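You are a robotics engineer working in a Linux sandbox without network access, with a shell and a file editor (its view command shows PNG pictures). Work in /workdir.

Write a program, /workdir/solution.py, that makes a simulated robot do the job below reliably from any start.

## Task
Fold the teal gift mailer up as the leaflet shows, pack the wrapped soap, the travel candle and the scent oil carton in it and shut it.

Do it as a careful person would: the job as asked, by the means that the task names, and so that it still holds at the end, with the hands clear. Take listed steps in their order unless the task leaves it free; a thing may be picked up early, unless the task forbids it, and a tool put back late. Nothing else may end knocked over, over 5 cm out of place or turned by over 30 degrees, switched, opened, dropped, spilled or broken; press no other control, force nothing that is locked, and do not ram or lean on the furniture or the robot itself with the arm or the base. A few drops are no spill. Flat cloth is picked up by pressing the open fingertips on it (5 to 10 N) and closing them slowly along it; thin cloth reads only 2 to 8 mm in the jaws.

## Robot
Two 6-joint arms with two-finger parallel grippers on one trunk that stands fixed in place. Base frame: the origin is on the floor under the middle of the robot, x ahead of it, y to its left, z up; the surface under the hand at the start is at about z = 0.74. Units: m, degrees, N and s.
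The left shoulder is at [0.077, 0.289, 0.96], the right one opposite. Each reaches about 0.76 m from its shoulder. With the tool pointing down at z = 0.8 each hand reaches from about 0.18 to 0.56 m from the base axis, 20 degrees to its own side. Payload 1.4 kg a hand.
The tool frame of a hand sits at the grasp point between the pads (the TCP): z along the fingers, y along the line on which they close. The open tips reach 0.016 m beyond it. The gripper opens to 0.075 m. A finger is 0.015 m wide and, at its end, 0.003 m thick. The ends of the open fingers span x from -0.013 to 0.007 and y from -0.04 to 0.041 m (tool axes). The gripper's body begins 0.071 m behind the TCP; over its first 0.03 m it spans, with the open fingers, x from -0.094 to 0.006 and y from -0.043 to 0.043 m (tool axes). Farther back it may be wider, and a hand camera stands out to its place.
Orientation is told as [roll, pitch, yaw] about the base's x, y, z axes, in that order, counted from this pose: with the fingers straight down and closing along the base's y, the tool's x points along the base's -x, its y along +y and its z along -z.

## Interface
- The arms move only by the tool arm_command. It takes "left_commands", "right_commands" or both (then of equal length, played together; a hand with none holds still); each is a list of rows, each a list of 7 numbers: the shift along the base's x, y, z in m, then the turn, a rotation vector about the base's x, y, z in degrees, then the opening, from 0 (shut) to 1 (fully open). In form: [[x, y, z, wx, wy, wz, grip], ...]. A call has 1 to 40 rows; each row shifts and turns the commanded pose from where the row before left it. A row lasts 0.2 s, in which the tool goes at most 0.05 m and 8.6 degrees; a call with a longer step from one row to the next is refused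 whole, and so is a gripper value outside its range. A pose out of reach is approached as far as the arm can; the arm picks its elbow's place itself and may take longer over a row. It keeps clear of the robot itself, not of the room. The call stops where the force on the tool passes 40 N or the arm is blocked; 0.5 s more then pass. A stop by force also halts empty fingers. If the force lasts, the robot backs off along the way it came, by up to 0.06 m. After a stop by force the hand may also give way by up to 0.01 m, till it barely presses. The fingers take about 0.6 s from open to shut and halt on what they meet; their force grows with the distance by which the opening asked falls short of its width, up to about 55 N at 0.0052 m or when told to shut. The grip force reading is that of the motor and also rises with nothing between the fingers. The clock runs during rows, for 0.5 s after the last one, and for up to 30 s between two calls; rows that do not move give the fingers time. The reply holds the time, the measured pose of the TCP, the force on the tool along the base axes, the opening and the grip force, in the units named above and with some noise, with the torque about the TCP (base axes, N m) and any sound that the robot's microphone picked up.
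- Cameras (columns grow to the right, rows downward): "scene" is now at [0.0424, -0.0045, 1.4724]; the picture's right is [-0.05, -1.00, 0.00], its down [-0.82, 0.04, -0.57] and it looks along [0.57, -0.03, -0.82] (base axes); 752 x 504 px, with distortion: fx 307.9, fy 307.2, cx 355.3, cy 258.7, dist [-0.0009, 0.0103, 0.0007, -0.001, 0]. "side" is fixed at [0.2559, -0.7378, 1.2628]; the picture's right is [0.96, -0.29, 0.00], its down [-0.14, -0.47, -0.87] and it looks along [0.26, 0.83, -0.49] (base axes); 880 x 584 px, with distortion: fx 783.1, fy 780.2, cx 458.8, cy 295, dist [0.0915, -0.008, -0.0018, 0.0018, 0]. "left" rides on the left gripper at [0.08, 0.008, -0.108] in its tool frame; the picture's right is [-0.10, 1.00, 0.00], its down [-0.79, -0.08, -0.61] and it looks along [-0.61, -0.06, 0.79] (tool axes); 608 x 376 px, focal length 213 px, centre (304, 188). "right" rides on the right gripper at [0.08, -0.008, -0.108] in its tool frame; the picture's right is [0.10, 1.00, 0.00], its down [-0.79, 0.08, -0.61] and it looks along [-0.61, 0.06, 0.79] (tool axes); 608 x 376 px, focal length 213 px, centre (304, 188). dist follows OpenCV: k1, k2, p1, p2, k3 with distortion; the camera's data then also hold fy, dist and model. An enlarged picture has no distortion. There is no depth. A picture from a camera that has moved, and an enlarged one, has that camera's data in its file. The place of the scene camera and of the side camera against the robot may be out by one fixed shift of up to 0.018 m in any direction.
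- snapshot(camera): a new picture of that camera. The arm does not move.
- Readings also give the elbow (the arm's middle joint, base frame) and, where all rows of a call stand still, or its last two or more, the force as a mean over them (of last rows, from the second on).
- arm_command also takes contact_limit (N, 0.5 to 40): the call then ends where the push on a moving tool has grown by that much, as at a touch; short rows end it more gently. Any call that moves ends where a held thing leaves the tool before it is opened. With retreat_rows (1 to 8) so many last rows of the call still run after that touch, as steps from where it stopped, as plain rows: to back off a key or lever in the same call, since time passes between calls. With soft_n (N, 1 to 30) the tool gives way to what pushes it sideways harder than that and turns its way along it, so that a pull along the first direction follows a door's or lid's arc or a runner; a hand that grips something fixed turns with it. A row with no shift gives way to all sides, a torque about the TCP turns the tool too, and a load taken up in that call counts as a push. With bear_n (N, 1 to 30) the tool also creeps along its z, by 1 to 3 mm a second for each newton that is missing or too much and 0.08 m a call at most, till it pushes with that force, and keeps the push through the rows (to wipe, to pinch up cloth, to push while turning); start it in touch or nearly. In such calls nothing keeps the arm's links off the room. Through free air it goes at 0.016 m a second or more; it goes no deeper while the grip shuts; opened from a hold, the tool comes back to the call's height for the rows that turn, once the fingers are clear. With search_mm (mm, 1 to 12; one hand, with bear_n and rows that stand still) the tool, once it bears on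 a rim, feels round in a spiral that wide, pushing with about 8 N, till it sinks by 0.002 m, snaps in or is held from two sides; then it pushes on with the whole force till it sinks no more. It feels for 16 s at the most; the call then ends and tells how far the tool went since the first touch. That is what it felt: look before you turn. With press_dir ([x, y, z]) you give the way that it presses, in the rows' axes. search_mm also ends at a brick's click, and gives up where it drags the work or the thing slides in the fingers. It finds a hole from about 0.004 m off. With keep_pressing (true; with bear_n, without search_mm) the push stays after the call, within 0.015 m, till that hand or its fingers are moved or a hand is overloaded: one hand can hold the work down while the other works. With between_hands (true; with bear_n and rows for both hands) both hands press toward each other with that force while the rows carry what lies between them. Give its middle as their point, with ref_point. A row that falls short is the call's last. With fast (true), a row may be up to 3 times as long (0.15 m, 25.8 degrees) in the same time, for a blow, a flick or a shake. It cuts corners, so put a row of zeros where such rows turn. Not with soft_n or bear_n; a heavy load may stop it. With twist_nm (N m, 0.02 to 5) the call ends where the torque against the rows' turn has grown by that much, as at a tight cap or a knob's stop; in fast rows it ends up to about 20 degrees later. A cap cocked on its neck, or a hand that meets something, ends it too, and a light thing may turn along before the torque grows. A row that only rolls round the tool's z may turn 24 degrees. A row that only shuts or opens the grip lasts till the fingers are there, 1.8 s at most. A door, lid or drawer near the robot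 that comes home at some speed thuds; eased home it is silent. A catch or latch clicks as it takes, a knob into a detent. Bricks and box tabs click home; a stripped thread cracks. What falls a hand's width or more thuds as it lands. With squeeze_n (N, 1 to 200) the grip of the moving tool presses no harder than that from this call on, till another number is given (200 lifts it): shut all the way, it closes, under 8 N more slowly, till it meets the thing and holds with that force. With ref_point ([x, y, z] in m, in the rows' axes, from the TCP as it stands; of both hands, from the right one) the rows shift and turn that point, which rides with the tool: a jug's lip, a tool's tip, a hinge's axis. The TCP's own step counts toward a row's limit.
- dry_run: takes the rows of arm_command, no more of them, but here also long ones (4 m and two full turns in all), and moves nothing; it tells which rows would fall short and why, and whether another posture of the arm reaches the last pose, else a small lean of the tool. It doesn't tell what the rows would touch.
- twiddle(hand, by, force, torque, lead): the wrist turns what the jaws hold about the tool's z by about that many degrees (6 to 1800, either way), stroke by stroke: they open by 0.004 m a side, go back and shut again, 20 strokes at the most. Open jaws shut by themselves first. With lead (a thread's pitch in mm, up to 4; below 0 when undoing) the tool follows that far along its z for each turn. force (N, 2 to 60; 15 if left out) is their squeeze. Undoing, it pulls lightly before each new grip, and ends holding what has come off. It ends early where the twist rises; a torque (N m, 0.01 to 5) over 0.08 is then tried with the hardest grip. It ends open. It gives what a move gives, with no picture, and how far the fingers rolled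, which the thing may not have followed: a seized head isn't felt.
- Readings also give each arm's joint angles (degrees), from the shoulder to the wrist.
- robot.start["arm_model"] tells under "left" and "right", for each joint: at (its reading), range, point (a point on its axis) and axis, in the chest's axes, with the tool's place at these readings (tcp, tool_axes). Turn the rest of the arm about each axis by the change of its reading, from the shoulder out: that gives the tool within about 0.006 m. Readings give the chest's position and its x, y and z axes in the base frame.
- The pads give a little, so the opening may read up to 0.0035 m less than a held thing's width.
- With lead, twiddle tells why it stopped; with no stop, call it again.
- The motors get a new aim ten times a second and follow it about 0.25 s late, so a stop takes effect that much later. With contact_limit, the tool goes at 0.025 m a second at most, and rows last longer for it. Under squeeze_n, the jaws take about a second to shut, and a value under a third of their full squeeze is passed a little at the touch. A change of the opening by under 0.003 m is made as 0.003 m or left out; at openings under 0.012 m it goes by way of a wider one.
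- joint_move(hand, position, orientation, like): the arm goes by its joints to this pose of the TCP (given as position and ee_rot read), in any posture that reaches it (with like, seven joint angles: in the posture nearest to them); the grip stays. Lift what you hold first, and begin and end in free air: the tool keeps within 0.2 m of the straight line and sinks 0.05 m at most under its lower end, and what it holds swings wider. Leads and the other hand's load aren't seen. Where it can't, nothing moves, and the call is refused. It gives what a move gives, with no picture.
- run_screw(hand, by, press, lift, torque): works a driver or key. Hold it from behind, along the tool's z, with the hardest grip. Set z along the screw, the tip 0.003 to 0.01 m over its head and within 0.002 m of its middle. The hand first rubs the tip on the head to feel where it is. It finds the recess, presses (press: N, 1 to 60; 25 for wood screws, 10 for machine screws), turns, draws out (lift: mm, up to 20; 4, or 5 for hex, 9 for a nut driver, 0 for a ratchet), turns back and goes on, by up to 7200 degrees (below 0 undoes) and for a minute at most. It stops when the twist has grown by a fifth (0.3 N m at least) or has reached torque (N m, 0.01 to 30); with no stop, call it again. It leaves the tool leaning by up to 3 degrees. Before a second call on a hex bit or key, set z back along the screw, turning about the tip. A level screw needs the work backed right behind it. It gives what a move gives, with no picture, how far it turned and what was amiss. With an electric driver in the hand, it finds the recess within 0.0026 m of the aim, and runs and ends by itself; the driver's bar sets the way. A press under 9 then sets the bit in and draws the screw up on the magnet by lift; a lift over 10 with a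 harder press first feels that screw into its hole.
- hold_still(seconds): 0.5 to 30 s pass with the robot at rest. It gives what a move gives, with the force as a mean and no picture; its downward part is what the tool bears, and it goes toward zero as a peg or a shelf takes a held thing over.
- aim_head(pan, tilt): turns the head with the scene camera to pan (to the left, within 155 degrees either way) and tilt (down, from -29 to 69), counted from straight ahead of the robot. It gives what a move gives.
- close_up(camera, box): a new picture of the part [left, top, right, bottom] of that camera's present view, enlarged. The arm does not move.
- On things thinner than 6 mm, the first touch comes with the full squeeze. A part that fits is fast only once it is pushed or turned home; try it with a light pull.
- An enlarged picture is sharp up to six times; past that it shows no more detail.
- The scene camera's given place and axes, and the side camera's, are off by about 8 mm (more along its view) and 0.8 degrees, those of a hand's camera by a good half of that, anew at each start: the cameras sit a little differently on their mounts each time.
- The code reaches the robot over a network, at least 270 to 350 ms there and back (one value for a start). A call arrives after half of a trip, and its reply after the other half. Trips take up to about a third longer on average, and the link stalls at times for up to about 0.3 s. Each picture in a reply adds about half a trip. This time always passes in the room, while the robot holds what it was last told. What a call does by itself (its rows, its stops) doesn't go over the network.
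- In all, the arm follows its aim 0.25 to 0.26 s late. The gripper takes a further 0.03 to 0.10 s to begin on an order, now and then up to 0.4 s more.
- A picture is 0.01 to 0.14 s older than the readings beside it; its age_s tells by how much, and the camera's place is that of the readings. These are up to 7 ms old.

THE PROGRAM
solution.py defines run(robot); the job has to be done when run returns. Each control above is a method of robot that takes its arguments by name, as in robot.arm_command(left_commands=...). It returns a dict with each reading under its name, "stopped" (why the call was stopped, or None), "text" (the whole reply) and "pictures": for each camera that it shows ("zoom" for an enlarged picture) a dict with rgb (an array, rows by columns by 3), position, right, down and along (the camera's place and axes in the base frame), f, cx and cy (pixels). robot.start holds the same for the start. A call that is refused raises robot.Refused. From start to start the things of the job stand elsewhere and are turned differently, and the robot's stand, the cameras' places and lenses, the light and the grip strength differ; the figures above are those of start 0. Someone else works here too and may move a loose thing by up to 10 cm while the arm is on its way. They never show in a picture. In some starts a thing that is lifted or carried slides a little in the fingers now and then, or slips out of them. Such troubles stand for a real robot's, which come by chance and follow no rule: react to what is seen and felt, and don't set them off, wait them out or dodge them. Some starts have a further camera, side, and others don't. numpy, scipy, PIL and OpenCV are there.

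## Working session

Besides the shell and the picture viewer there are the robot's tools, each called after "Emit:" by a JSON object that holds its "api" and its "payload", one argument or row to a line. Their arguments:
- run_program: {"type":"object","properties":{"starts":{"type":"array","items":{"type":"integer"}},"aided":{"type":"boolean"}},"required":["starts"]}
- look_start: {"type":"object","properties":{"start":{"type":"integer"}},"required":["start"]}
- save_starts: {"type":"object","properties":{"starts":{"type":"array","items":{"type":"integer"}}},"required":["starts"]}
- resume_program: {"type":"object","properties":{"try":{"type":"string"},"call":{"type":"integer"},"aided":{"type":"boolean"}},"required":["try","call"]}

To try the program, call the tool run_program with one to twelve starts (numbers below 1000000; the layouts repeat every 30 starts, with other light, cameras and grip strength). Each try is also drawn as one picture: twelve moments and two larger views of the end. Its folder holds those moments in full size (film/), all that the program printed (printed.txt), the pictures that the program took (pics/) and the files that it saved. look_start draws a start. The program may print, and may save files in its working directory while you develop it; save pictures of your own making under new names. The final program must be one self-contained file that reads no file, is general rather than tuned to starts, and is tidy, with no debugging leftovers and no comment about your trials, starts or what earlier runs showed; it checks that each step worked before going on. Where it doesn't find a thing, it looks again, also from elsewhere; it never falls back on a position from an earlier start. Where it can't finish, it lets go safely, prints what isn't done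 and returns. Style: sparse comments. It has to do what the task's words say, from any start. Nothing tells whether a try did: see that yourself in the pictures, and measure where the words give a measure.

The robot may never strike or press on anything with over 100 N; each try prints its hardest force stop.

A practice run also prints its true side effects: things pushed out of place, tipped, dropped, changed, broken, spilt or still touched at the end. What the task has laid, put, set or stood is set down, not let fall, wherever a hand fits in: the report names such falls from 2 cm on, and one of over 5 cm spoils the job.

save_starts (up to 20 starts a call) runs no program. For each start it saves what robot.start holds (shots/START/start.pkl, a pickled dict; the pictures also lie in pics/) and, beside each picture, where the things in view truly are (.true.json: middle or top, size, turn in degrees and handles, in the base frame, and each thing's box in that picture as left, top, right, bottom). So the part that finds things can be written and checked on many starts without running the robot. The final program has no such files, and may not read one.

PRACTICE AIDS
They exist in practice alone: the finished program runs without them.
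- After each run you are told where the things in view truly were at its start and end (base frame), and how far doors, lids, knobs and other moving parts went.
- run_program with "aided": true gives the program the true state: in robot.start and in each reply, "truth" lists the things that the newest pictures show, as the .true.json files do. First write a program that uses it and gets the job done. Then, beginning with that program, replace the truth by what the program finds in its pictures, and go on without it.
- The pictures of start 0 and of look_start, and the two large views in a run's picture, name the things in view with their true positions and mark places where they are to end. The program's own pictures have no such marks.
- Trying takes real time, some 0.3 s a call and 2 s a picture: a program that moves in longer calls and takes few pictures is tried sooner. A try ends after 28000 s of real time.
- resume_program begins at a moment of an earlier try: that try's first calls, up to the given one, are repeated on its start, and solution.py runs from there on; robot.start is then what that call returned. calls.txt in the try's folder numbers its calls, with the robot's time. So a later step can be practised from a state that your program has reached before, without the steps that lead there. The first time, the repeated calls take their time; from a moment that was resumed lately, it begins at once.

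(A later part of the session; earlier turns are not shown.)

```bash
cd /workdir && cat src/e.py src/f.py
```

```text
# ---------------------------------------------------------------- calibration

FINGER_CORNER = vec(6.5, 2.0, 16) - TIP  # the corner of a finger that its camera sees uppermost


class Sighting:
    """One picture of the flat blank from a hand, with the arm's readings."""

    def __init__(self, picture, q, reading, gap):
        self.view, self.q, self.gap = View(picture), q, gap
        tip, rot = reading
        self.lens = rot.T @ self.view.rot, (self.view.eye - tip) @ rot

    def mount(self, arm):
        return self.lens[0] @ from_rotvec(arm.lens_turn), self.lens[1] + arm.lens_shift

    def expected(self, arm):
        (tip, rot, _, _), (lens_rot, lens_at) = arm.true(self.q), self.mount(arm)
        return rot @ lens_rot, tip + rot @ lens_at

    def fingertip(self, arm, sign):
        lens_rot, lens_at = self.mount(arm)
        seen = (FINGER_CORNER * [1, sign, 1] + sign * self.gap / 2 * EY - lens_at) @ lens_rot
        return self.view.centre + self.view.f * seen[:2] / seen[2]

    def misfit(self, arm):
        rot, eye = self.expected(arm)
        tip_in_camera = -self.lens[1] @ self.lens[0]
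        return np.r_[to_rotvec(self.view.rot @ rot.T) / 0.15,
                     (self.view.eye - eye + (self.view.rot - rot) @ tip_in_camera) / 0.7]


def fit_arm(arm, sightings, fingertips=()):
    """Joint offsets, base shift and camera mount that explain the pictures. Returns the misfit of each."""
    leeway = np.r_[1.5, 0.7, 0.7, 3, 3, 3, [15] * 3, [0.5] * 3, [5] * 3]

    def misfits(x):
        arm.offsets, arm.shift, arm.lens_turn, arm.lens_shift = np.split(x * leeway, [6, 9, 12])
        return np.concatenate([s.misfit(arm) for s in sightings] + [x] + [
            (s.fingertip(arm, sign) - pixel) / 0.3 for s, sign, pixel in fingertips])

    x = np.r_[arm.offsets, arm.shift, arm.lens_turn, arm.lens_shift] / leeway
    for tolerance in (1e3, 10, 3, 3):
        errors = misfits(x)
        jacobian = np.array([(misfits(x + 1e-4 * e) - errors) / 1e-4 for e in np.eye(len(x))]).T
        weights = (1 + (errors / tolerance) ** 2) ** -0.5
        x = x - np.linalg.lstsq(jacobian * weights[:, None], errors * weights, rcond=None)[0]
    misfits(x)
    return [abs(s.misfit(arm)).max() for s in sightings]


def find_fingertips(arm, sightings):
    found = []
    for signs, group in (((0,), [s for s in sightings if s.gap < 3]), (SIDES, [s for s in sightings if s.gap > 70])):
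        if len(group) > 1:
            rgb = np.max([s.view.rgb for s in group], 0)
            found += [(group[0], sign, find_fingertip(rgb, group[0].fingertip(arm, sign))) for sign in signs]
    return [f for f in found if f[2] is not None]


def locate_camera(arm, sighting, mailer, rough):
    """Find the hand's camera against the blank; False if the picture does not tell."""
    view = sighting.view
    view.rot, view.eye = sighting.expected(arm)
    if rough:
        slide_onto_card(mailer, view)
    share, count = fit_edges(mailer, view, [20, 20, 16, 12, 8, 6, 4, 3, 2, 2], camera=(3, 15))
    return share > 0.4 and count > 90


# ---------------------------------------------------------------- looking and moving about

# Where a hand looks at the blank from: along its reach, across it, height; lean back, lean aside, roll.
LOOKOUTS = [(-40, 0, 170, 10, 0, 0), (-60, 60, 110, 35, 25, 50), (20, 40, 70, 10, 35, -70),
            (-110, 0, 80, 42, 0, 0), (-20, -50, 90, 25, -30, -60), (-60, -40, 100, 15, -25, 75),
            (0, 0, 130, 20, 10, 30), (-70, 20, 120, 25, -10, -30)]


def posture(back=0.0, aside=0.0, roll=0.0):
    """Tool axes for a hand that leans toward -X and toward +Y, with its jaws turned from Y by roll."""
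    along = -unit([-np.tan(np.radians(back)), np.tan(np.radians(aside)), 1])
    across = unit(np.cross(turn(EZ, roll) @ EY, along))
    return np.c_[across, np.cross(along, across), along]


def slant(side, toward, rise):
    """Tool axes for a low hand that comes from its side, swung toward -X and raised over the table."""
    return turn(EZ, side * toward) @ posture(0, side * (90 - rise))


class Station:
    """The robot at its table: both hands, the head's camera and what is known of the mailer."""

    def __init__(self, robot):
        self.robot, self.hands = robot, Hands(robot)
        self.mailer = self.scene = self.table = self.last_look = None
        self.tabs = {s: 0 for s in SIDES}
        self.head_turn, self.head_shift = np.eye(3), np.zeros(3)

    def home(self, side):
        return Way((250, 460 if side == LEFT else -420, 920), DOWN)

    def park(self, *sides):
        ways = {s: Way(*self.hands.pose(s), self.hands.gaps[s]) for s in sides}
        self.hands.move({s: [way.but(max(0, TABLE + 120 - way.tip[2]) * EZ), self.home(s)] for s, way in ways.items()},
                        step=45)

    def withdraw(self, side):
        """Let go and back the hand out along its fingers."""
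        hands = self.hands
        way = Way(*hands.pose(side), hands.gaps[side])
        if hands.gap(side) > way.gap + 1.5:
            way.gap = hands.gap(side) + 14
        out = way.but(-60 * way.rot[:, 2])
        hands.move({side: [way] * 3 + [out, out.but(max(0, TABLE + 100 - out.tip[2]) * EZ)]}, step=25, squeeze_n=200)

    def get_clear(self):
        self.hands.carrying = False
        waiting = sorted(SIDES, key=lambda s: -self.hands.tip(s)[2])
        for _ in range(8):
            side = waiting.pop(0)
            try:
                if self.hands.tip(side)[2] < TABLE + 150:
                    self.withdraw(side)
                self.park(side)
            except Halted:
                waiting.append(side)
            if not waiting:
                return

    def corrected(self, picture):
        view = View(picture)
        view.rot, view.eye = self.head_turn @ view.rot, view.eye + self.head_shift
        return view

    def close_up(self, box):
        view = self.corrected(self.robot.close_up(camera='scene', box=box)['pictures']['zoom'])
        view.box = box
        return view

    def enlarge(self, points, border=30):
        """A close-up from the head's camera that takes in these points."""
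        pixels, size = self.scene.project(np.array(points)), self.scene.size
        middle = (pixels.max(0) + pixels.min(0)) / 2
        half = size * np.clip(((np.ptp(pixels, axis=0) / 2 + border * self.scene.f / 800) / size).max(), 0.085, 0.5)
        middle = np.clip(middle, half, size - half)
        return self.close_up([int(v) for v in np.r_[middle - half, middle + half]])

    def picture_of(self, mailer, border=30):
        return self.enlarge(np.vstack(mailer.corners()), border)

    def survey(self):
        """Find the flat blank and set the head's camera right by it."""
        for pan in (6, 30, -20):
            self.hands.note(self.robot.aim_head(pan=pan, tilt=60))
            self.head_turn, self.head_shift = np.eye(3), np.zeros(3)
            self.scene = View(self.robot.snapshot(camera='scene')['pictures']['scene'])
            mailer, score = find_mailer(self.scene, Mailer((400, 100, 0)), range(-180, 180, 4), 450)
            if score < 0.6:
                continue
            view = self.picture_of(mailer)
            rot, eye = view.rot, view.eye
            fit_edges(mailer, view, [20, 12, 8, 6], place=(20, 20, 5))
            share, count = fit_edges(mailer, view, [8, 5, 3, 2, 2], camera=(1, 10))
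            if share > 0.7 and count > 200:
                self.mailer, self.head_turn, self.head_shift = mailer, view.rot @ rot.T, view.eye - eye
                self.table = Table(self.overview(), mailer)
                return
        raise GiveUp('the flat mailer was not found')

    def lookout(self, side, spec, gap):
        arm, (along, across, height, back, aside, roll) = self.hands.arms[side], spec
        out = self.mailer.at(20, 0, 0) - arm.points[0]
        facing = turn(EZ, np.degrees(np.arctan2(out[1], out[0])))
        rot, distance = facing @ posture(back, side * aside, side * roll), np.hypot(*out[:2]) + along
        for _ in range(12):
            tip = vec(*arm.points[0][:2], TABLE) + facing @ vec(distance, side * across, height)
            if arm.margin(Way(tip, rot)) > 5:
                return Way(tip, rot, gap)
            distance += 25 * np.sign(430 - distance)
        return None

    def calibrate_arm(self, side):
        """Learn how the arm truly stands from its own camera's pictures of the blank."""
        hands, arm, sightings = self.hands, self.hands.arms[side], []
        for i, spec in enumerate(LOOKOUTS):
            way = self.lookout(side, spec, 0.0 if i % 2 else FULL_GAP)
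            if way is None or len(sightings) >= 6:
                continue
            hands.move({side: way}, step=45, rest=3)
            picture = hands.note(self.robot.snapshot(camera=NAME[side]))['pictures'][NAME[side]]
            hands.trim(side)
            sighting = Sighting(picture, hands.joints(side), hands.reading(side), hands.gap(side))
            if locate_camera(arm, sighting, self.mailer, rough=len(sightings) < 2):
                sightings.append(sighting)
                fit_arm(arm, sightings)
        self.park(side)
        fingertips = find_fingertips(arm, sightings)
        misfits = fit_arm(arm, sightings, fingertips)
        say('calibrated', side, np.round(misfits, 1), len(fingertips), arm.offsets, arm.shift, arm.lens_shift)
        return len(fingertips) > 0 and sum(m < 5 for m in misfits) >= 5

    def calibrate(self):
        for _ in range(4):
            try:
                self.park(*SIDES)
                self.survey()
                if all(map(self.calibrate_arm, SIDES)) and fit_edges(
                        self.mailer, self.picture_of(self.mailer), [2], place=(0.1, 0.1, 0.1))[0] > 0.7:
                    return
            except Halted as why:
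                say('   HALTED', why)  # dev
                self.get_clear()
        raise GiveUp('the arms could not be calibrated')

    def overview(self):
        self.scene = self.corrected(self.robot.snapshot(camera='scene')['pictures']['scene'])
        return self.scene

    def look(self, before):
        """With the hands out of the way, see where the mailer is and how it is folded now."""
        m = self.mailer
        fixed = [(name, s) for s in SIDES if self.tabs[s] for name in (*ROLL, 'front ear', 'back ear')]
        creases = [name for name in PANELS if name not in ['base'] + fixed]
        for attempt in range(4):
            view = self.enlarge(np.vstack(m.corners() + Mailer(m.place, before.angles).corners()), 40)
            dev_keep(self, view, m, before, creases)  # dev
            m = read_creases(m, view, creases)
            share, count = fit_edges(m, view, [2], place=(0.1, 0.1, 0.1))
            dev_seen(self, m, view, share, count)  # dev
            if share > 0.45 and count > 50:
                self.mailer, self.last_look = m, view
                return
            m = find_mailer(self.overview(), before if attempt % 2 else self.mailer, range(-45, 46, 3), 170)[0]
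        raise GiveUp('the mailer is not to be seen')

    def confirm(self):
        """Make sure that no card has turned up where there was none at the last look."""
        view = self.close_up(self.last_look.box)
        scale = view.f / np.linalg.norm(self.mailer.at(0, 0, 0) - view.eye)
        known = cv2.dilate(self.last_look.teal.astype('uint8'), np.ones((int(8 * scale),) * 2))
        fresh = cv2.morphologyEx((view.teal > known).astype('uint8'), cv2.MORPH_OPEN, np.ones((3, 3)))
        if fresh.sum() > 100 * scale ** 2: say('   confirm', fresh.sum() / scale ** 2)  # dev
        if fresh.sum() > 900 * scale ** 2:
            raise Halted('the mailer has moved')
```

```bash
cd /workdir && cat src/g.py src/i.py
```

```text
# ---------------------------------------------------------------- handling the card


def jut(rot, direction):
    """How far the end of a finger stands out from its middle in a direction."""
    x, y, z = direction @ rot
    return max(6.2 * x, -4.5 * x) + 1.3 * (1 - z)


def pressing(point, rot, force=0.0):
    return Way(point + jut(rot, -EZ) * EZ, rot, 0, -force * EZ)


def behind(mailer, name, point, rot, push=0.0, draw=0.0, clear=0.0):
    """A fingertip on the outside of a panel, pushing it in and toward its crease."""
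    (axes, shift), outward = mailer.frames()[name], PANELS[name].outward
    normal = axes[:, 2]
    return Way(axes @ vec(*point, 0) + shift - (jut(rot, normal) + clear) * normal, rot, 0,
               push * normal - draw * axes @ outward)


def moment(name, angle, rest):
    """Roughly what it takes, in N mm, to bend a crease from its rest to an angle."""
    kind = name if isinstance(name, str) else name[0]
    limit = {'front': 230, 'back': 230, 'lid': 170, 'tuck': 160, 'front ear': 50, 'back ear': 50}.get(kind, 105)
    return limit * np.clip((angle - rest) / max(12, 0.7 * rest), 0, 1)


def rest_after(peak):
    """The angle to which a crease springs back."""
    return max(0.0, 0.6 * (peak - 16))


def first_fit(options, margin):
    """The first option with a good margin of reach, or else the best one."""
    best = (-np.inf, None)
    for option in options:
        best = max(best, (margin(option), option), key=lambda pair: pair[0])
        if best[0] > 6:
            break
    if best[0] < 2: say('   posture', best[1] if isinstance(best[1], tuple) else '', best[0])  # dev
    return best[1]


class Handler(Station):
    untouched = False  # nothing has been folded since the last look

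    def easiest(self, side, options, ways):
        return first_fit(options, lambda option: min(map(self.hands.arms[side].margin, ways(option))))

    def stance(self, side, postures, point, force=0.0):
        """Tool axes with which a fingertip can bear on a point of the mailer."""
        m = self.mailer
        return m.rot @ posture(*self.easiest(
            side, postures, lambda p: [pressing(m.at(*point, CARD), m.rot @ posture(*p), force)]))

    def travel(self, side, way, height=90):
        """Go to a waypoint by way of a safe height."""
        tip, rot = self.hands.pose(side)
        level = max(TABLE + height, min(tip[2], way.tip[2]))
        self.hands.move({side: [Way((*tip[:2], max(level, tip[2])), rot, self.hands.gaps[side]),
                                way.but(max(0, level - way.tip[2]) * EZ), way]}, rest=2)
        self.hands.trim(side)
        if self.untouched:
            self.confirm()

    def press(self, spots, force):
        """Set fingertips on the card and bear down: spots gives a point and tool axes for each hand."""
        for side, (point, rot) in spots.items():
            self.travel(side, pressing(point + 8 * EZ, rot))
        self.hands.move({s: [pressing(p - 2 * EZ, rot)] * 2 + [pressing(p, rot, force)]
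                         for s, (p, rot) in spots.items()}, step=8)

    def hold(self, side, point, postures, force):
        self.press({side: (self.mailer.at(*point, CARD), self.stance(side, postures, point, force))}, force)

    def lift_off(self, *sides, height=30):
        ways = {s: Way(*self.hands.pose(s), self.hands.gaps[s]) for s in sides}
        self.hands.move({s: [way, way.but(height * EZ)] for s, way in ways.items()})

    def pry(self, side, name, edge, span, rot, top):
        """Bend a flat flap up with one hand: one finger bears on the card behind the crease, the
        other takes the flap by its cut edge, and the hand rocks over the first."""
        hands, panel = self.hands, PANELS[name]
        out, axis = self.mailer.rot @ panel.outward, self.mailer.rot @ panel.axis
        pivot = self.mailer.at(*edge, CARD + jut(rot, -EZ)) - span * out

        def rocked(angle, lift, gap, inner=0.0, outer=0.0):
            half = turn(axis, angle) @ out * (gap / 2 + 1)
            return Way(pivot + half + lift * EZ, turn(axis, angle) @ rot, gap,
                       -(inner + outer) * EZ, (inner - outer) * np.cross(half, EZ))

        wide = span + 5
        self.travel(side, rocked(-2.3, 6, wide))
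        hands.move({side: [rocked(-2.3, -2, wide)] * 2 + [rocked(-2.3, 0, wide, 22, 5)]}, step=6)
        hands.move({side: rocked(-2.3, 0, span - 1, 22, 5).but(gap=0)}, squeeze_n=12, rest=7)
        tr(self, f'pinched {hands.gap(side):.1f}', side)  # dev
        hands.move({side: [rocked(a, 0, span - 1, 25, -min(3, a / 4)).but(gap=0) for a in np.linspace(0, top, 8)]})
        tr(self, f'rocked {hands.gap(side):.1f}', side)  # dev
        hands.move({side: [rocked(top, 0, span - 1, 12).but(gap=span + 12)] * 2 + [
            rocked(top / 2, 0, span + 12, 4), rocked(top / 2, 50, span + 12)]}, squeeze_n=200)

    def sweep(self, side, path, angles, most=4.0):
        """Follow path(angle, extra push) through the angles, pushing harder where the fingertip falls behind."""
        extra, self.untouched = 0.0, False
        for start, end in zip(angles, angles[1:]):
            steps = np.linspace(start, end, 4)[1:]
            for _ in range(3):
                self.hands.move({side: [path(a, extra) for a in steps]}, step=12)
                way = path(end, 0.0)
                lag = (way.tip - self.hands.tip(side)) @ unit(path(end, 1.0).force - way.force)
                extra, steps = np.clip(extra + 0.15 * lag, 0, most), [end]
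                trace(self, f'  a{end:.0f} extra {extra:.1f}', side, way)  # dev
                if lag < 5:
                    break

    def on_wall(self, side, place, lean, down=0.0):
        """Jaws shut on the top of a side wall."""
        m = Mailer(place)
        return Way(m.at(-12, 90 * side, 39), m.rot @ posture(lean), 0, -down * EZ)

    def grip_wall(self, side, down, *places):
        """Take the box by a side wall, in a way that also suits these other places."""
        place = self.mailer.place
        lean = self.easiest(side, (33, 39, 44), lambda b: [self.on_wall(side, p, b, down) for p in (place, *places)])
        way = self.on_wall(side, place, lean)
        self.travel(side, way.but(38 * EZ, gap=30), height=110)
        self.hands.move({side: way.but(gap=30)}, step=15, rest=1)
        self.hands.move({side: way}, squeeze_n=25, rest=5)
        if not 6 < self.hands.gap(side) < 12:
            raise Halted('the wall is not in the jaws')
        self.hands.move({side: self.on_wall(side, place, lean, down)}, step=8)
        return lean

    def let_go_wall(self, side):
        way = Way(*self.hands.pose(side), 28)
        self.hands.move({side: [way.but(gap=0), way, way, way.but(-45 * way.rot[:, 2]), way.but(
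            -45 * way.rot[:, 2] + 50 * EZ)]}, step=20, squeeze_n=200)

    def slide_box(self, route):
        """Slide the box along a list of places, held by a side wall."""
        side = max(SIDES, key=lambda s: min(self.hands.arms[s].margin(self.on_wall(s, p, 36))
                                            for p in (route[0], route[-1])))
        lean = self.grip_wall(side, 1.0, route[-1])
        self.hands.move({side: [self.on_wall(side, p, lean, 1.0) for p in route]}, step=15, rest=2)
        self.let_go_wall(side)
        self.mailer.place = route[-1].copy()

    def slide_blank(self, route, force=6):
        """Slide the unfolded mailer along a list of places, with a fingertip on each side panel."""
        def ways(side, lean, places):
            rot = posture(lean[0], side * lean[1], side * lean[2])
            return [pressing(Mailer(place).at(-10, 118 * side, CARD), rot, force) for place in places]

        leans = ((10, 15, 0), (15, 30, -45), (25, 38, -45), (0, 15, -60), (-12, 15, -80), (-22, 10, -80))
        paths = {s: ways(s, self.easiest(s, leans, lambda lean: ways(s, lean, route[::2] + route[-1:])), route)
                 for s in SIDES}
        self.press({s: (self.mailer.at(-10, 118 * s, CARD), path[0].rot) for s, path in paths.items()}, force)
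        self.hands.move({s: [b.but(force=b.force + (0.42 * force + 2) * unit(b.tip - a.tip)) for a, b in zip(path, path[1:])]
                         for s, path in paths.items()}, step=15, rest=1)
        self.lift_off(*SIDES)
        self.mailer.place = route[-1].copy()

    def route(self, ideal, room):
        """A way over the bare table to the best place for the work, or None if the mailer lies well enough.
        Each row of ideal gives a y, and the x and heading that suit the arms there."""
        m, table = self.mailer, self.table
        foot = np.vstack([PANELS[n].marks[::2, :3] @ rot.T + shift for n, (rot, shift) in m.frames().items()])
        foot = m.local(foot[foot[:, 2] < TABLE + 65])
        shift, (ys, xs, headings) = np.mean([arm.shift for arm in self.hands.arms.values()], 0), np.array(ideal).T

        def clearance(place):
            return table.clearance(foot @ turn(EZ, place[2]).T + place)

        def cost(place):
            x, y = place[:2] - shift[:2]
            overhang = max(0, table.edge + 95 - place[0])
            return (((x - np.interp(y, ys, xs)) / 22) ** 2 + ((place[2] - np.interp(y, ys, headings)) / 4.5) ** 2
                    + ((y - ys[0]) / 60) ** 2 + (overhang / 8) ** 2)

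        now = clearance(m.place)
        places = np.mgrid[340:500:8, 20:360:8, -6:26:2].reshape(3, -1).T.astype(float)
        for goal in sorted(places, key=cost):
            if cost(m.place) + max(0, 0.6 * room - now) / 4 < 1.15 * cost(goal) + 1.5:
                return None
            for detour in (0, 40, 80, 130) if clearance(goal) >= room else ():
                stops = [m.place, m.place + detour * EY, goal + detour * EY, goal]
                route = [m.place] + [p for a, b in zip(stops, stops[1:]) for p in np.linspace(
                    a, b, int(np.ceil(np.linalg.norm((b - a) * [1, 1, 3]) / 25)) + 1)[1:]]
                if min(map(clearance, route)) >= min(now - 3, 8):
                    return route
        return None

# ---------------------------------------------------------------- packing

BOARD = 9.0


class Good:
    """One of the goods: its size, the grip it can take, its place in the box, and where it is now."""

    def __init__(self, name, size, squeeze, slot, leans):
        self.name, self.size, self.squeeze, self.slot, self.leans = name, vec(*size), squeeze, slot, leans
        self.round = size[0] == size[1]
        self.foot, self.heading = None, 0.0

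    def __repr__(self):
        return self.name

    def grasp(self, foot, heading, lean, tilt=0.0):
        """Jaws round the good, leaning back along its length and tilted across it."""
        rot = turn(EZ, heading) @ turn(EX, tilt) @ posture(lean)
        low = 4 + jut(rot, -EZ) + abs(rot[2, 1]) * self.size[1] / 2
        return Way(foot + turn(EZ, heading) @ vec(4 if self.round else -2, 0, low), rot)


def make_goods():
    return [Good('travel candle', (50, 50, 24), 15, (17, 11.5), (40,)),
            Good('wrapped soap', (72, 48, 21), 15, (-5, -44), (31, 36)),
            Good('scent oil carton', (70, 24, 24), 7, (-5, 55), (31, 36))]


class Packer(Builder):
    def __init__(self, robot):
        super().__init__(robot)
        self.goods = make_goods()

    def packed(self, good):
        return good.foot is not None and (abs(self.mailer.local(good.foot)[:2]) < (45, 80)).all()

    def taking(self, good):
        """The best grasp where the good lies, with its margin of reach."""
        arm = self.hands.arms[RIGHT]
        out = good.foot - arm.points[0]
        if good.round:
            options = [(np.degrees(np.arctan2(out[1], out[0])) + swing, lean, 0)
                       for lean in (38, 33) for swing in (0, 30, -30, 60, -60, 90, -90)]
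        else:
            options = [(wrap(good.heading, 180) + flip, lean, tilt) for tilt in (0, 5, -5, 9, -9)
                       for lean in good.leans for flip in (0, 180)]

        def ways(option):
            way = good.grasp(good.foot, *option)
            return [way, way.but(50 * EZ)]

        best = ways(self.easiest(RIGHT, options, ways))
        return best[0], min(map(arm.margin, best))

    def pull_nearer(self, good):
        """Draw a good that is too far off to be grasped toward the robot, by its far top edge."""
        arm = self.hands.arms[RIGHT]
        out = good.foot - arm.points[0]
        heading = np.degrees(np.arctan2(out[1], out[0]))
        if not good.round:
            heading += wrap(good.heading + 90 - heading, 180)
        along = turn(EZ, heading) @ EX
        distance = np.clip(np.hypot(*out[:2]) - 490, 30, 180)

        def ways(lean):
            rot = turn(EZ, heading) @ posture(lean)
            hook = Way(good.foot + (good.size[1] / 2 + 20) * along + (good.size[2] - 5) * EZ, rot, 0.5 * good.size[0])
            return [hook.but(22 * EZ - 8 * along), hook, hook.but(-(distance + 8) * along)]

        above, hook, end = ways(self.easiest(RIGHT, (30, 36, 42, 47), ways))
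        self.travel(RIGHT, above, height=60)
        self.hands.move({RIGHT: [hook, hook, end, end.but(8 * along), end.but(8 * along + 50 * EZ)]}, step=10)

    def pack(self, good):
        m, hands = self.mailer, self.hands
        way, margin = self.taking(good)
        if margin < 2:
            return self.pull_nearer(good)
        width = good.size[1]
        way.gap = min(FULL_GAP, width + 30)
        self.travel(RIGHT, way.but(50 * EZ), height=90)
        dev_hand(self, good)  # dev
        self.untouched = False
        hands.move({RIGHT: way}, step=12, rest=1)
        tr(self, 'around', RIGHT)  # dev
        hands.move({RIGHT: way.but(gap=0)}, squeeze_n=good.squeeze, rest=8)
        say('  gripped', hands.gap(RIGHT), hands.state['right_finger_force'], way.tip - hands.tip(RIGHT))  # dev
        if abs(hands.gap(RIGHT) - width + 1) > 5:
            raise Halted(f'the {good.name} is not in the jaws')
        hands.carrying = True
        tilt = 0 if good.round else 9 * np.sign(good.slot[1])
        goal = self.easiest(RIGHT, [good.grasp(m.at(*good.slot, CARD), m.place[2], lean, tilt) for lean in good.leans],
                            lambda w: [w, w.but(68 * EZ)])
        inward = m.way(-5, -0.8 * tilt, 0)
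        beside = goal.but(m.way(-25, -175 - good.slot[1], 42))
        hands.move({RIGHT: [way.but(36 * EZ, gap=0), beside, beside.but(26 * EZ), goal.but(68 * EZ + inward)]},
                   step=22, rest=2)
        hands.trim(RIGHT)
        if abs(hands.gap(RIGHT) - width + 1) > 5:
            raise Halted(f'the {good.name} has slipped')
        hands.move({RIGHT: [goal.but(32 * EZ + inward), goal.but(28 * EZ), goal.but(force=-1.5 * EZ)]}, step=8, rest=2)
        tr(self, f'set {hands.gap(RIGHT):.1f} {m.local(goal.tip)}', RIGHT)  # dev
        hands.carrying = False
        hands.move({RIGHT: goal.but(gap=width + 6)}, rest=3)
        hands.move({RIGHT: [goal.but(shift, gap=width + 6) for shift in (25 * EZ, m.way(-15, 0, 80))]},
                   step=15, squeeze_n=200)
```

```bash
cd /workdir && cat src/h.py
```

```text
# ---------------------------------------------------------------- making the box

# How the hand stands (lean back, lean aside, roll) at each angle of an ear, stroke by stroke.
FRONT_STROKE = [(-30, 15, 35, -60), (30, 22, 40, -60), (90, 15, 40, -60), (150, 3, 40, -60)]
FIRST_BACK_STROKE = [(-20, 12, 45, 0), (50, 20, 45, 0), (90, 20, 45, 8)]
LAST_BACK_STROKE = [(90, 35, 42, -90), (125, 32, 35, -90)]


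class Builder(Handler):
    def pry_front(self):
        rot = self.stance(LEFT, [(0, a, -90) for a in (0, 12, -12)], (-80, 50), 27)
        self.pry(LEFT, 'front', (-108.7, 50), 60, rot, 32 if self.mailer.angles['front'] < 4 else 40)

    def scoop(self, point, roll=15.0, force=(0, 0, 0)):
        """The open left hand, lying low, with its lower fingertip at a point."""
        rot = self.mailer.rot @ slant(LEFT, 25, 22) @ turn(EZ, roll)
        return Way(point + rot[:, 1] * FULL_GAP / 2 * np.sign(rot[2, 1]), rot, FULL_GAP, force)

    def raise_back(self):
        """Pressing the bent front flap flat tips the rest of the blank up, and a finger gets under the lid."""
        m, hands = self.mailer, self.hands
        spot, rot = m.at(-88, -30, CARD), self.stance(RIGHT, [(20, -35, 90), (30, -40, 90)], (-88, -30), 8)
        self.travel(RIGHT, pressing(spot + (10 + 40 * sin(m.angles['front'])) * EZ, rot))
        self.untouched = False
        hands.move({RIGHT: [pressing(spot, rot), pressing(spot, rot, 8)]}, step=8)
        self.travel(LEFT, self.scoop(m.at(120, 165, 17)), height=150)
        hands.move({LEFT: [self.scoop(m.at(145, 110, 17)), self.scoop(m.at(157, 85, 25))]}, step=15)
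        tr(self, 'under', LEFT, RIGHT, fresh=True)  # dev
        self.lift_off(RIGHT)
        self.hold(RIGHT, (-25, -30), [(30, -35, 90), (35, -40, 90)], 16)

        def at(angle):
            normal = m.way(-sin(angle), 0, cos(angle))
            return self.scoop(m.at(54 + 104 * cos(angle), 85, 104 * sin(angle)), 0.55 * angle + 7, 2 * normal)

        hands.move({LEFT: [at(a) for a in (30, 50, 70, 90)]}, step=15, rest=1)
        tr(self, 'raised', LEFT, RIGHT, fresh=True)  # dev
        hands.move({LEFT: [at(a) for a in (75, 60, 45, 30)] + [at(30).but(m.way(-25, 100, 30), force=0 * EZ)]}, step=20)
        self.lift_off(RIGHT, height=15)
        m.angles['back'] = 40

    def before_front(self, rest):
        """The left fingertip's path on the outside of the front wall."""
        m = self.mailer
        rot = self.stance(LEFT, [(b, 20, -90) for b in (30, 25, 20, 15)], (-112, 42))
        lean = np.degrees(np.arctan2(rot[:, 2] @ m.way(1, 0, 0), -rot[2, 2]))

        def at(angle, extra=0.0, clear=0.0):
            radius = np.interp(angle, (15, 45, 100, 140), (47, 45, 45, 43))
            clear += (54.6 - radius) * np.tan(np.radians(np.clip(100 - lean - angle, 0, 60)))
            push = (moment('front', angle, rest) + 27 * max(0, angle - 134)) / radius
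            draw = push * np.interp(angle, (30, 70), (0.7, 0))
            return behind(m.folded({'front': angle}), 'front', (-54.1 - radius, 42), rot, push + extra, draw, clear)

        start = at(rest, clear=6)
        start.tip[2] = max(start.tip[2], TABLE + jut(rot, -EZ) + 2)
        self.travel(LEFT, start.but(m.way(-6, 0, 0)))
        return at

    def fold_front(self, peak=154):
        self.hold(RIGHT, (20, -35), [(10, -45, 0), (18, -45, 0), (25, -45, 0)], 22)
        rest = self.mailer.angles['front']
        at = self.before_front(rest)
        self.sweep(LEFT, at, [*np.linspace(rest, 130, int((130 - rest) / 20) + 2), (130 + peak) / 2, peak])
        tr(self, 'peak', LEFT, RIGHT, fresh=True)  # dev
        self.hands.move({LEFT: [at(a) for a in (140, 130, 115, 100)] + [at(88, 0, 12)]}, step=15)
        self.lift_off(LEFT, height=50)
        self.lift_off(RIGHT, height=60)
        self.mailer.angles['front'] = rest_after(peak)

    def behind_lid(self, angle, extra=0.0, rest=999.0, slid=0.0):
        """The left fingertip behind the lid, with the back wall at this angle; slid takes it down onto the wall."""
        m, radius = self.mailer, 106 - 63 * slid
        toward, rise = np.interp(angle, (60, 110), (25, 10)), np.interp(angle, (60, 110), (22, 33)) + 27 * slid
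        push = (moment('back', angle, rest) + 27 * max(0, angle - 134)) / radius
        return behind(m.folded({'back': angle}), 'back', (54.1 + radius, 76 - 14 * slid),
                      m.rot @ slant(LEFT, toward, rise), push + extra)

    def reach_behind_lid(self):
        start = self.behind_lid(self.mailer.angles['back'] - 14)
        self.travel(LEFT, start.but(-90 * start.rot[:, 2]))
        self.untouched = False
        self.hands.move({LEFT: start}, step=20)

    def fold_back(self, peak=152):
        m, rest = self.mailer, self.mailer.angles['back']
        self.hold(RIGHT, (-15, -122), [(0, -40, 0), (10, -45, 0)], 22)
        self.reach_behind_lid()
        self.sweep(LEFT, lambda a, extra: self.behind_lid(a, extra, rest), np.linspace(rest, 126, 4), most=1)
        self.hands.move({LEFT: [self.behind_lid(124, 0, 68, k) for k in (0.25, 0.5, 0.75, 1)]}, step=12, rest=1)
        self.sweep(LEFT, lambda a, extra: self.behind_lid(a, extra, 68, 1), [124, 134, (134 + peak) / 2, peak])
        tr(self, 'peak', LEFT, RIGHT, fresh=True)  # dev
        ways = [self.behind_lid(a, 0, 86, 1) for a in (140, 130, 115, 100, 85)]
        self.hands.move({LEFT: ways + [ways[-1].but(m.way(25, 0, 0)), ways[-1].but(m.way(25, 120, 60))]}, step=18)
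        self.lift_off(RIGHT)
        m.angles['back'] = rest_after(peak)

    def stroke_ear(self, name, stroke, peak):
        m, side = self.mailer, name[1]
        rest, (angles, *leans) = m.angles[name], np.array(stroke).T

        def at(angle, rest, clear=0.0):
            back, aside, roll = (np.interp(angle, angles, lean) for lean in leans)
            point = (71 * np.sign(PANELS[name].outline[0, 0]), 126 * side)
            return behind(m.folded({name: angle}), name, point, m.rot @ posture(back, side * aside, side * roll),
                          moment(name, angle, rest) / 36, 0, clear)

        start, after = at(min(rest, 75) - 8, rest, clear=10), max(rest, rest_after(peak))
        self.travel(side, start.but(m.way(0, 45 * side, 45)), height=70)
        self.untouched = False
        self.hands.move({side: [start] + [at(a, rest) for a in np.arange(peak, rest - 8, -12)[::-1]]}, step=15, rest=1)
        tr(self, f'ear {peak:.0f}', side, fresh=True)  # dev
        ways = [at(after + k * (peak - after), after, c) for k, c in ((0.7, 0), (0.4, 2), (0.1, 6), (-0.1, 10))]
        self.hands.move({side: ways + [ways[-1].but(m.way(0, 55 * side, 55))]}, step=20)
        m.angles[name] = after

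    def hold_panel(self, side):
        self.hold(side, (0, 125 * side), [(b, a * side, -90 * side) for b, a in ((15, 25), (20, 40))], 20)

    def fold_ears(self, side, least=82):
        angles, front, back = self.mailer.angles, ('front ear', side), ('back ear', side)
        if angles['outer', -side] < 20:
            self.hold_panel(-side)
        else:
            self.grip_wall(-side, 12)
        if angles[back] < 25:
            self.stroke_ear(back, FIRST_BACK_STROKE, 86)
        if angles[front] < least:
            self.stroke_ear(front, FRONT_STROKE, 164)
        if angles[back] < least:
            self.stroke_ear(back, LAST_BACK_STROKE, 164)
        self.withdraw(-side)

    def square_walls(self):
        """Nudge the front and back wall upright, so that the ears lie under the side walls' tops."""
        m = self.mailer
        self.hold_panel(RIGHT)
        self.reach_behind_lid()
        ways = [self.behind_lid(a, 0, 78) for a in (80, 90, 98, 98, 88, 76, 68)]
        self.hands.move({LEFT: ways + [ways[-1].but(m.way(0, 120, 30))]}, step=15)
        self.hands.move({LEFT: Way(m.at(-110, 200, 130), m.rot @ posture(20, 20, -90))})
        at = self.before_front(m.angles['front'])
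        self.hands.move({LEFT: [at(85), at(96, 1), at(96, 1), at(88), at(78, 0, 10)]}, step=8)
        self.lift_off(LEFT, RIGHT, height=50)
        m.angles.update(front=85, back=85)

    def pry_side(self, side):
        m = self.mailer
        ways = {(hand, lean): pressing(m.at(-10, 180 * side, CARD), m.rot @ posture(lean), 27)
                for hand in (side, -side) for lean in (27, 20, 34, 12, 4)}
        hand, lean = first_fit(ways, lambda option: self.hands.arms[option[0]].margin(ways[option]))
        self.pry(hand, ('inner', side), (-10, 208.8 * side), 60, ways[hand, lean].rot, 30)
        m.angles['inner', side] = 9

    def rolling(self, side, angle, lean):
        """The finger that rolls a side wall over. The angle is that of the inner wall against the table."""
        m = self.mailer
        outer, top, inner = ((name, side) for name in ('outer', 'top', 'inner'))
        first = m.angles[top] + m.angles[inner]
        wall = np.clip(angle - first - np.interp(angle - first, (0, 30), (0, 15)), m.angles[outer], 90)
        strip = np.clip(angle - wall - m.angles[inner] - 10, m.angles[top], 80)
        shape = m.folded({outer: wall, top: strip, inner: angle - wall - strip})
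        reach = np.interp(angle, (min(first, 30), 55), (38, 17))
        rot = m.rot @ posture(lean, side * np.interp(angle, (55, 110, 170), (45, 25, 0)))
        way = behind(shape, inner, (0, (155.1 + reach) * side), rot)
        push = np.interp(angle, (115, 130), (1.4, 4.6))
        gap = np.interp(angle, (115, 150), (0, 1)) * max(0, 110 - side * m.local(way.tip)[1])
        return way.but(side * gap / 2 * rot[:, 1], gap=gap,
                       force=push * m.way(0, -side * sin(min(angle, 180)), cos(min(angle, 180))))

    def astride(self, side, lean, gap, height, down=0.0, clear=0.0):
        """Open jaws on both sides of a side wall, the outer finger close to it."""
        m = self.mailer
        return Way(m.at(0, side * (94.6 + clear - gap / 2), height), m.rot @ posture(lean), gap, -down * EZ)

    def shearing(self, side, lean, tilt, along=-5.0, height=17.0, squeeze=36.0):
        """Jaws shut on a side wall and tilted toward the box, which drives the inner wall down."""
        m = self.mailer
        rot = m.rot @ turn(EX, side * tilt) @ posture(lean)
        return Way(m.at(along, 85 * side, height) + side * rot[:, 1] * (4.5 * cos(tilt) + 20 * sin(tilt)), rot, 0,
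                   -16 * EZ, m.way(side * squeeze * 35 * min(1, tilt / 3), 0, 0))

    def wall_lean(self, side):
        return self.easiest(side, (27, 33, 39), lambda b: [self.shearing(side, b, tilt) for tilt in (0, 17)])

    def shear_home(self, side, lean, squeeze):
        """With the jaws astride a rolled wall: reach down, pinch it, drive the tabs into their slots and let go."""
        m, hands, before = self.mailer, self.hands, self.hands.clicks
        down = 1.0
        for _ in range(4):
            hands.move({side: self.astride(side, lean, 32, 21, down)}, step=6, rest=1)
            tr(self, f'down {down:.1f} {hands.gap(side):.1f}', side, fresh=True)  # dev
            high = m.local(hands.tip(side))[2] - 21
            if high < 4:
                break
            down += 0.25 * high
        hands.move({side: [self.astride(side, lean, gap, 21, 1) for gap in (28, 24, 20, 16)]}, step=6)
        hands.move({side: self.astride(side, lean, 9, 21, 1).but(gap=0)}, squeeze_n=squeeze, rest=5)
        along, _, height = m.local(hands.tip(side))
        tr(self, f'pinched {hands.gap(side):.1f}', side, fresh=True)  # dev
        if not 6 < hands.gap(side) < 14:
            raise Halted('the side wall is not in the jaws')
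        if hands.tip(-side)[2] < TABLE + 50:
            self.park(-side)
        for tilt in (0, 9, 14, 18, 22):
            hands.move({side: self.shearing(side, lean, tilt, along, height, squeeze)}, step=5, rest=1)
            tr(self, f'tilt {tilt} {hands.gap(side):.1f}', side, fresh=True)  # dev
            if self.tabs[side] + hands.clicks - before >= 2:
                break
        self.tabs[side] += hands.clicks - before
        loose = self.shearing(side, lean, tilt, along, height, 0).but(gap=18 + tilt, force=-2 * EZ)
        hands.move({side: [loose] * 2 + [self.astride(side, lean, *step) for step in (
            (36, 30, 0, 6), (44, 60, 0, 12), (50, 125, 0, 15))]}, step=12, squeeze_n=200)
        m.angles.update({(name, side): angle for name, angle in ROLL.items()})
        m.angles.update({'front': 88, 'back': 88, ('front ear', side): 90, ('back ear', side): 90})

    def roll_over(self, side, lean):
        """Get a fingertip under the pried edge and roll the side panel up and over."""
        m, first = self.mailer, self.mailer.rolled(side)
        start = self.rolling(side, first, lean).but(force=0 * EZ)
        if first < 30:
            start.tip = m.at(0, 197 * side, jut(start.rot, -EZ) + 1.5)
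            self.travel(side, start.but(m.way(0, 18 * side, 0)))
        else:
            self.travel(side, start.but(m.way(0, 25 * side * sin(first), -25 * cos(first))), height=130)
        self.hands.move({side: start}, step=10)
        self.hands.move({side: [self.rolling(side, a, lean) for a in np.arange(195, first + 4, -7.8)[::-1]]}, step=15)

    def roll_again(self, side, lean):
        """Raise a curled side panel that has sprung back with the outer finger, and bend it in with the inner one."""
        m, first = self.mailer, self.mailer.angles['outer', side]

        def at(wall, tilt, gap, down=0.0, clear=0.0):
            rot = m.rot @ turn(EX, -side * tilt) @ posture(lean * (1 - tilt / 100))
            way = behind(m.folded({('outer', side): wall}), ('outer', side), (0, 136 * side), rot, 2 * (not clear), 0, clear)
            return way.but(-side * gap / 2 * rot[:, 1], gap=gap, force=way.force - down * EZ)

        start = at(first, 47, 75, clear=10)
        self.travel(side, start.but(-60 * start.rot[:, 2]), height=150)
        self.hands.move({side: [start] + [at(a, 47, np.interp(a, (60, 90), (75, 62))) for a in np.linspace(first, 90, 5)]
                         + [at(90, 30, 50, 1), at(90, 15, 42, 3), at(90, 5, 38, 4)]}, step=10)

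    def roll_side(self, side):
        m, lean = self.mailer, self.wall_lean(side)
        self.hold(-side, (-10, -58 * side), [(b, -a * side, 0) for b, a in ((23, 15), (23, 28), (32, 20), (38, 30))], 18)
        if m.angles['top', side] + m.angles['inner', side] < 65:
            self.roll_over(side, lean)
            tr(self, 'rolled', side, fresh=True)  # dev
            self.hands.move({side: self.astride(side, lean, 36, 44, 2, 8)}, step=5)
        else:
            self.roll_again(side, lean)
        tr(self, 'bent', side, fresh=True)  # dev
        self.hands.move({side: self.astride(side, lean, 33, 33, 2, 1)}, step=5)
        self.shear_home(side, lean, 36)

    def seat_side(self, side):
        """Another go at the tabs of a wall that stands but has not clicked home."""
        lean = self.wall_lean(side)
        self.travel(side, self.astride(side, lean, 32, 80, 0, 10), height=110)
        self.hands.move({side: self.astride(side, lean, 32, 30, 0, 10)}, step=12)
        self.shear_home(side, lean, 55)
```

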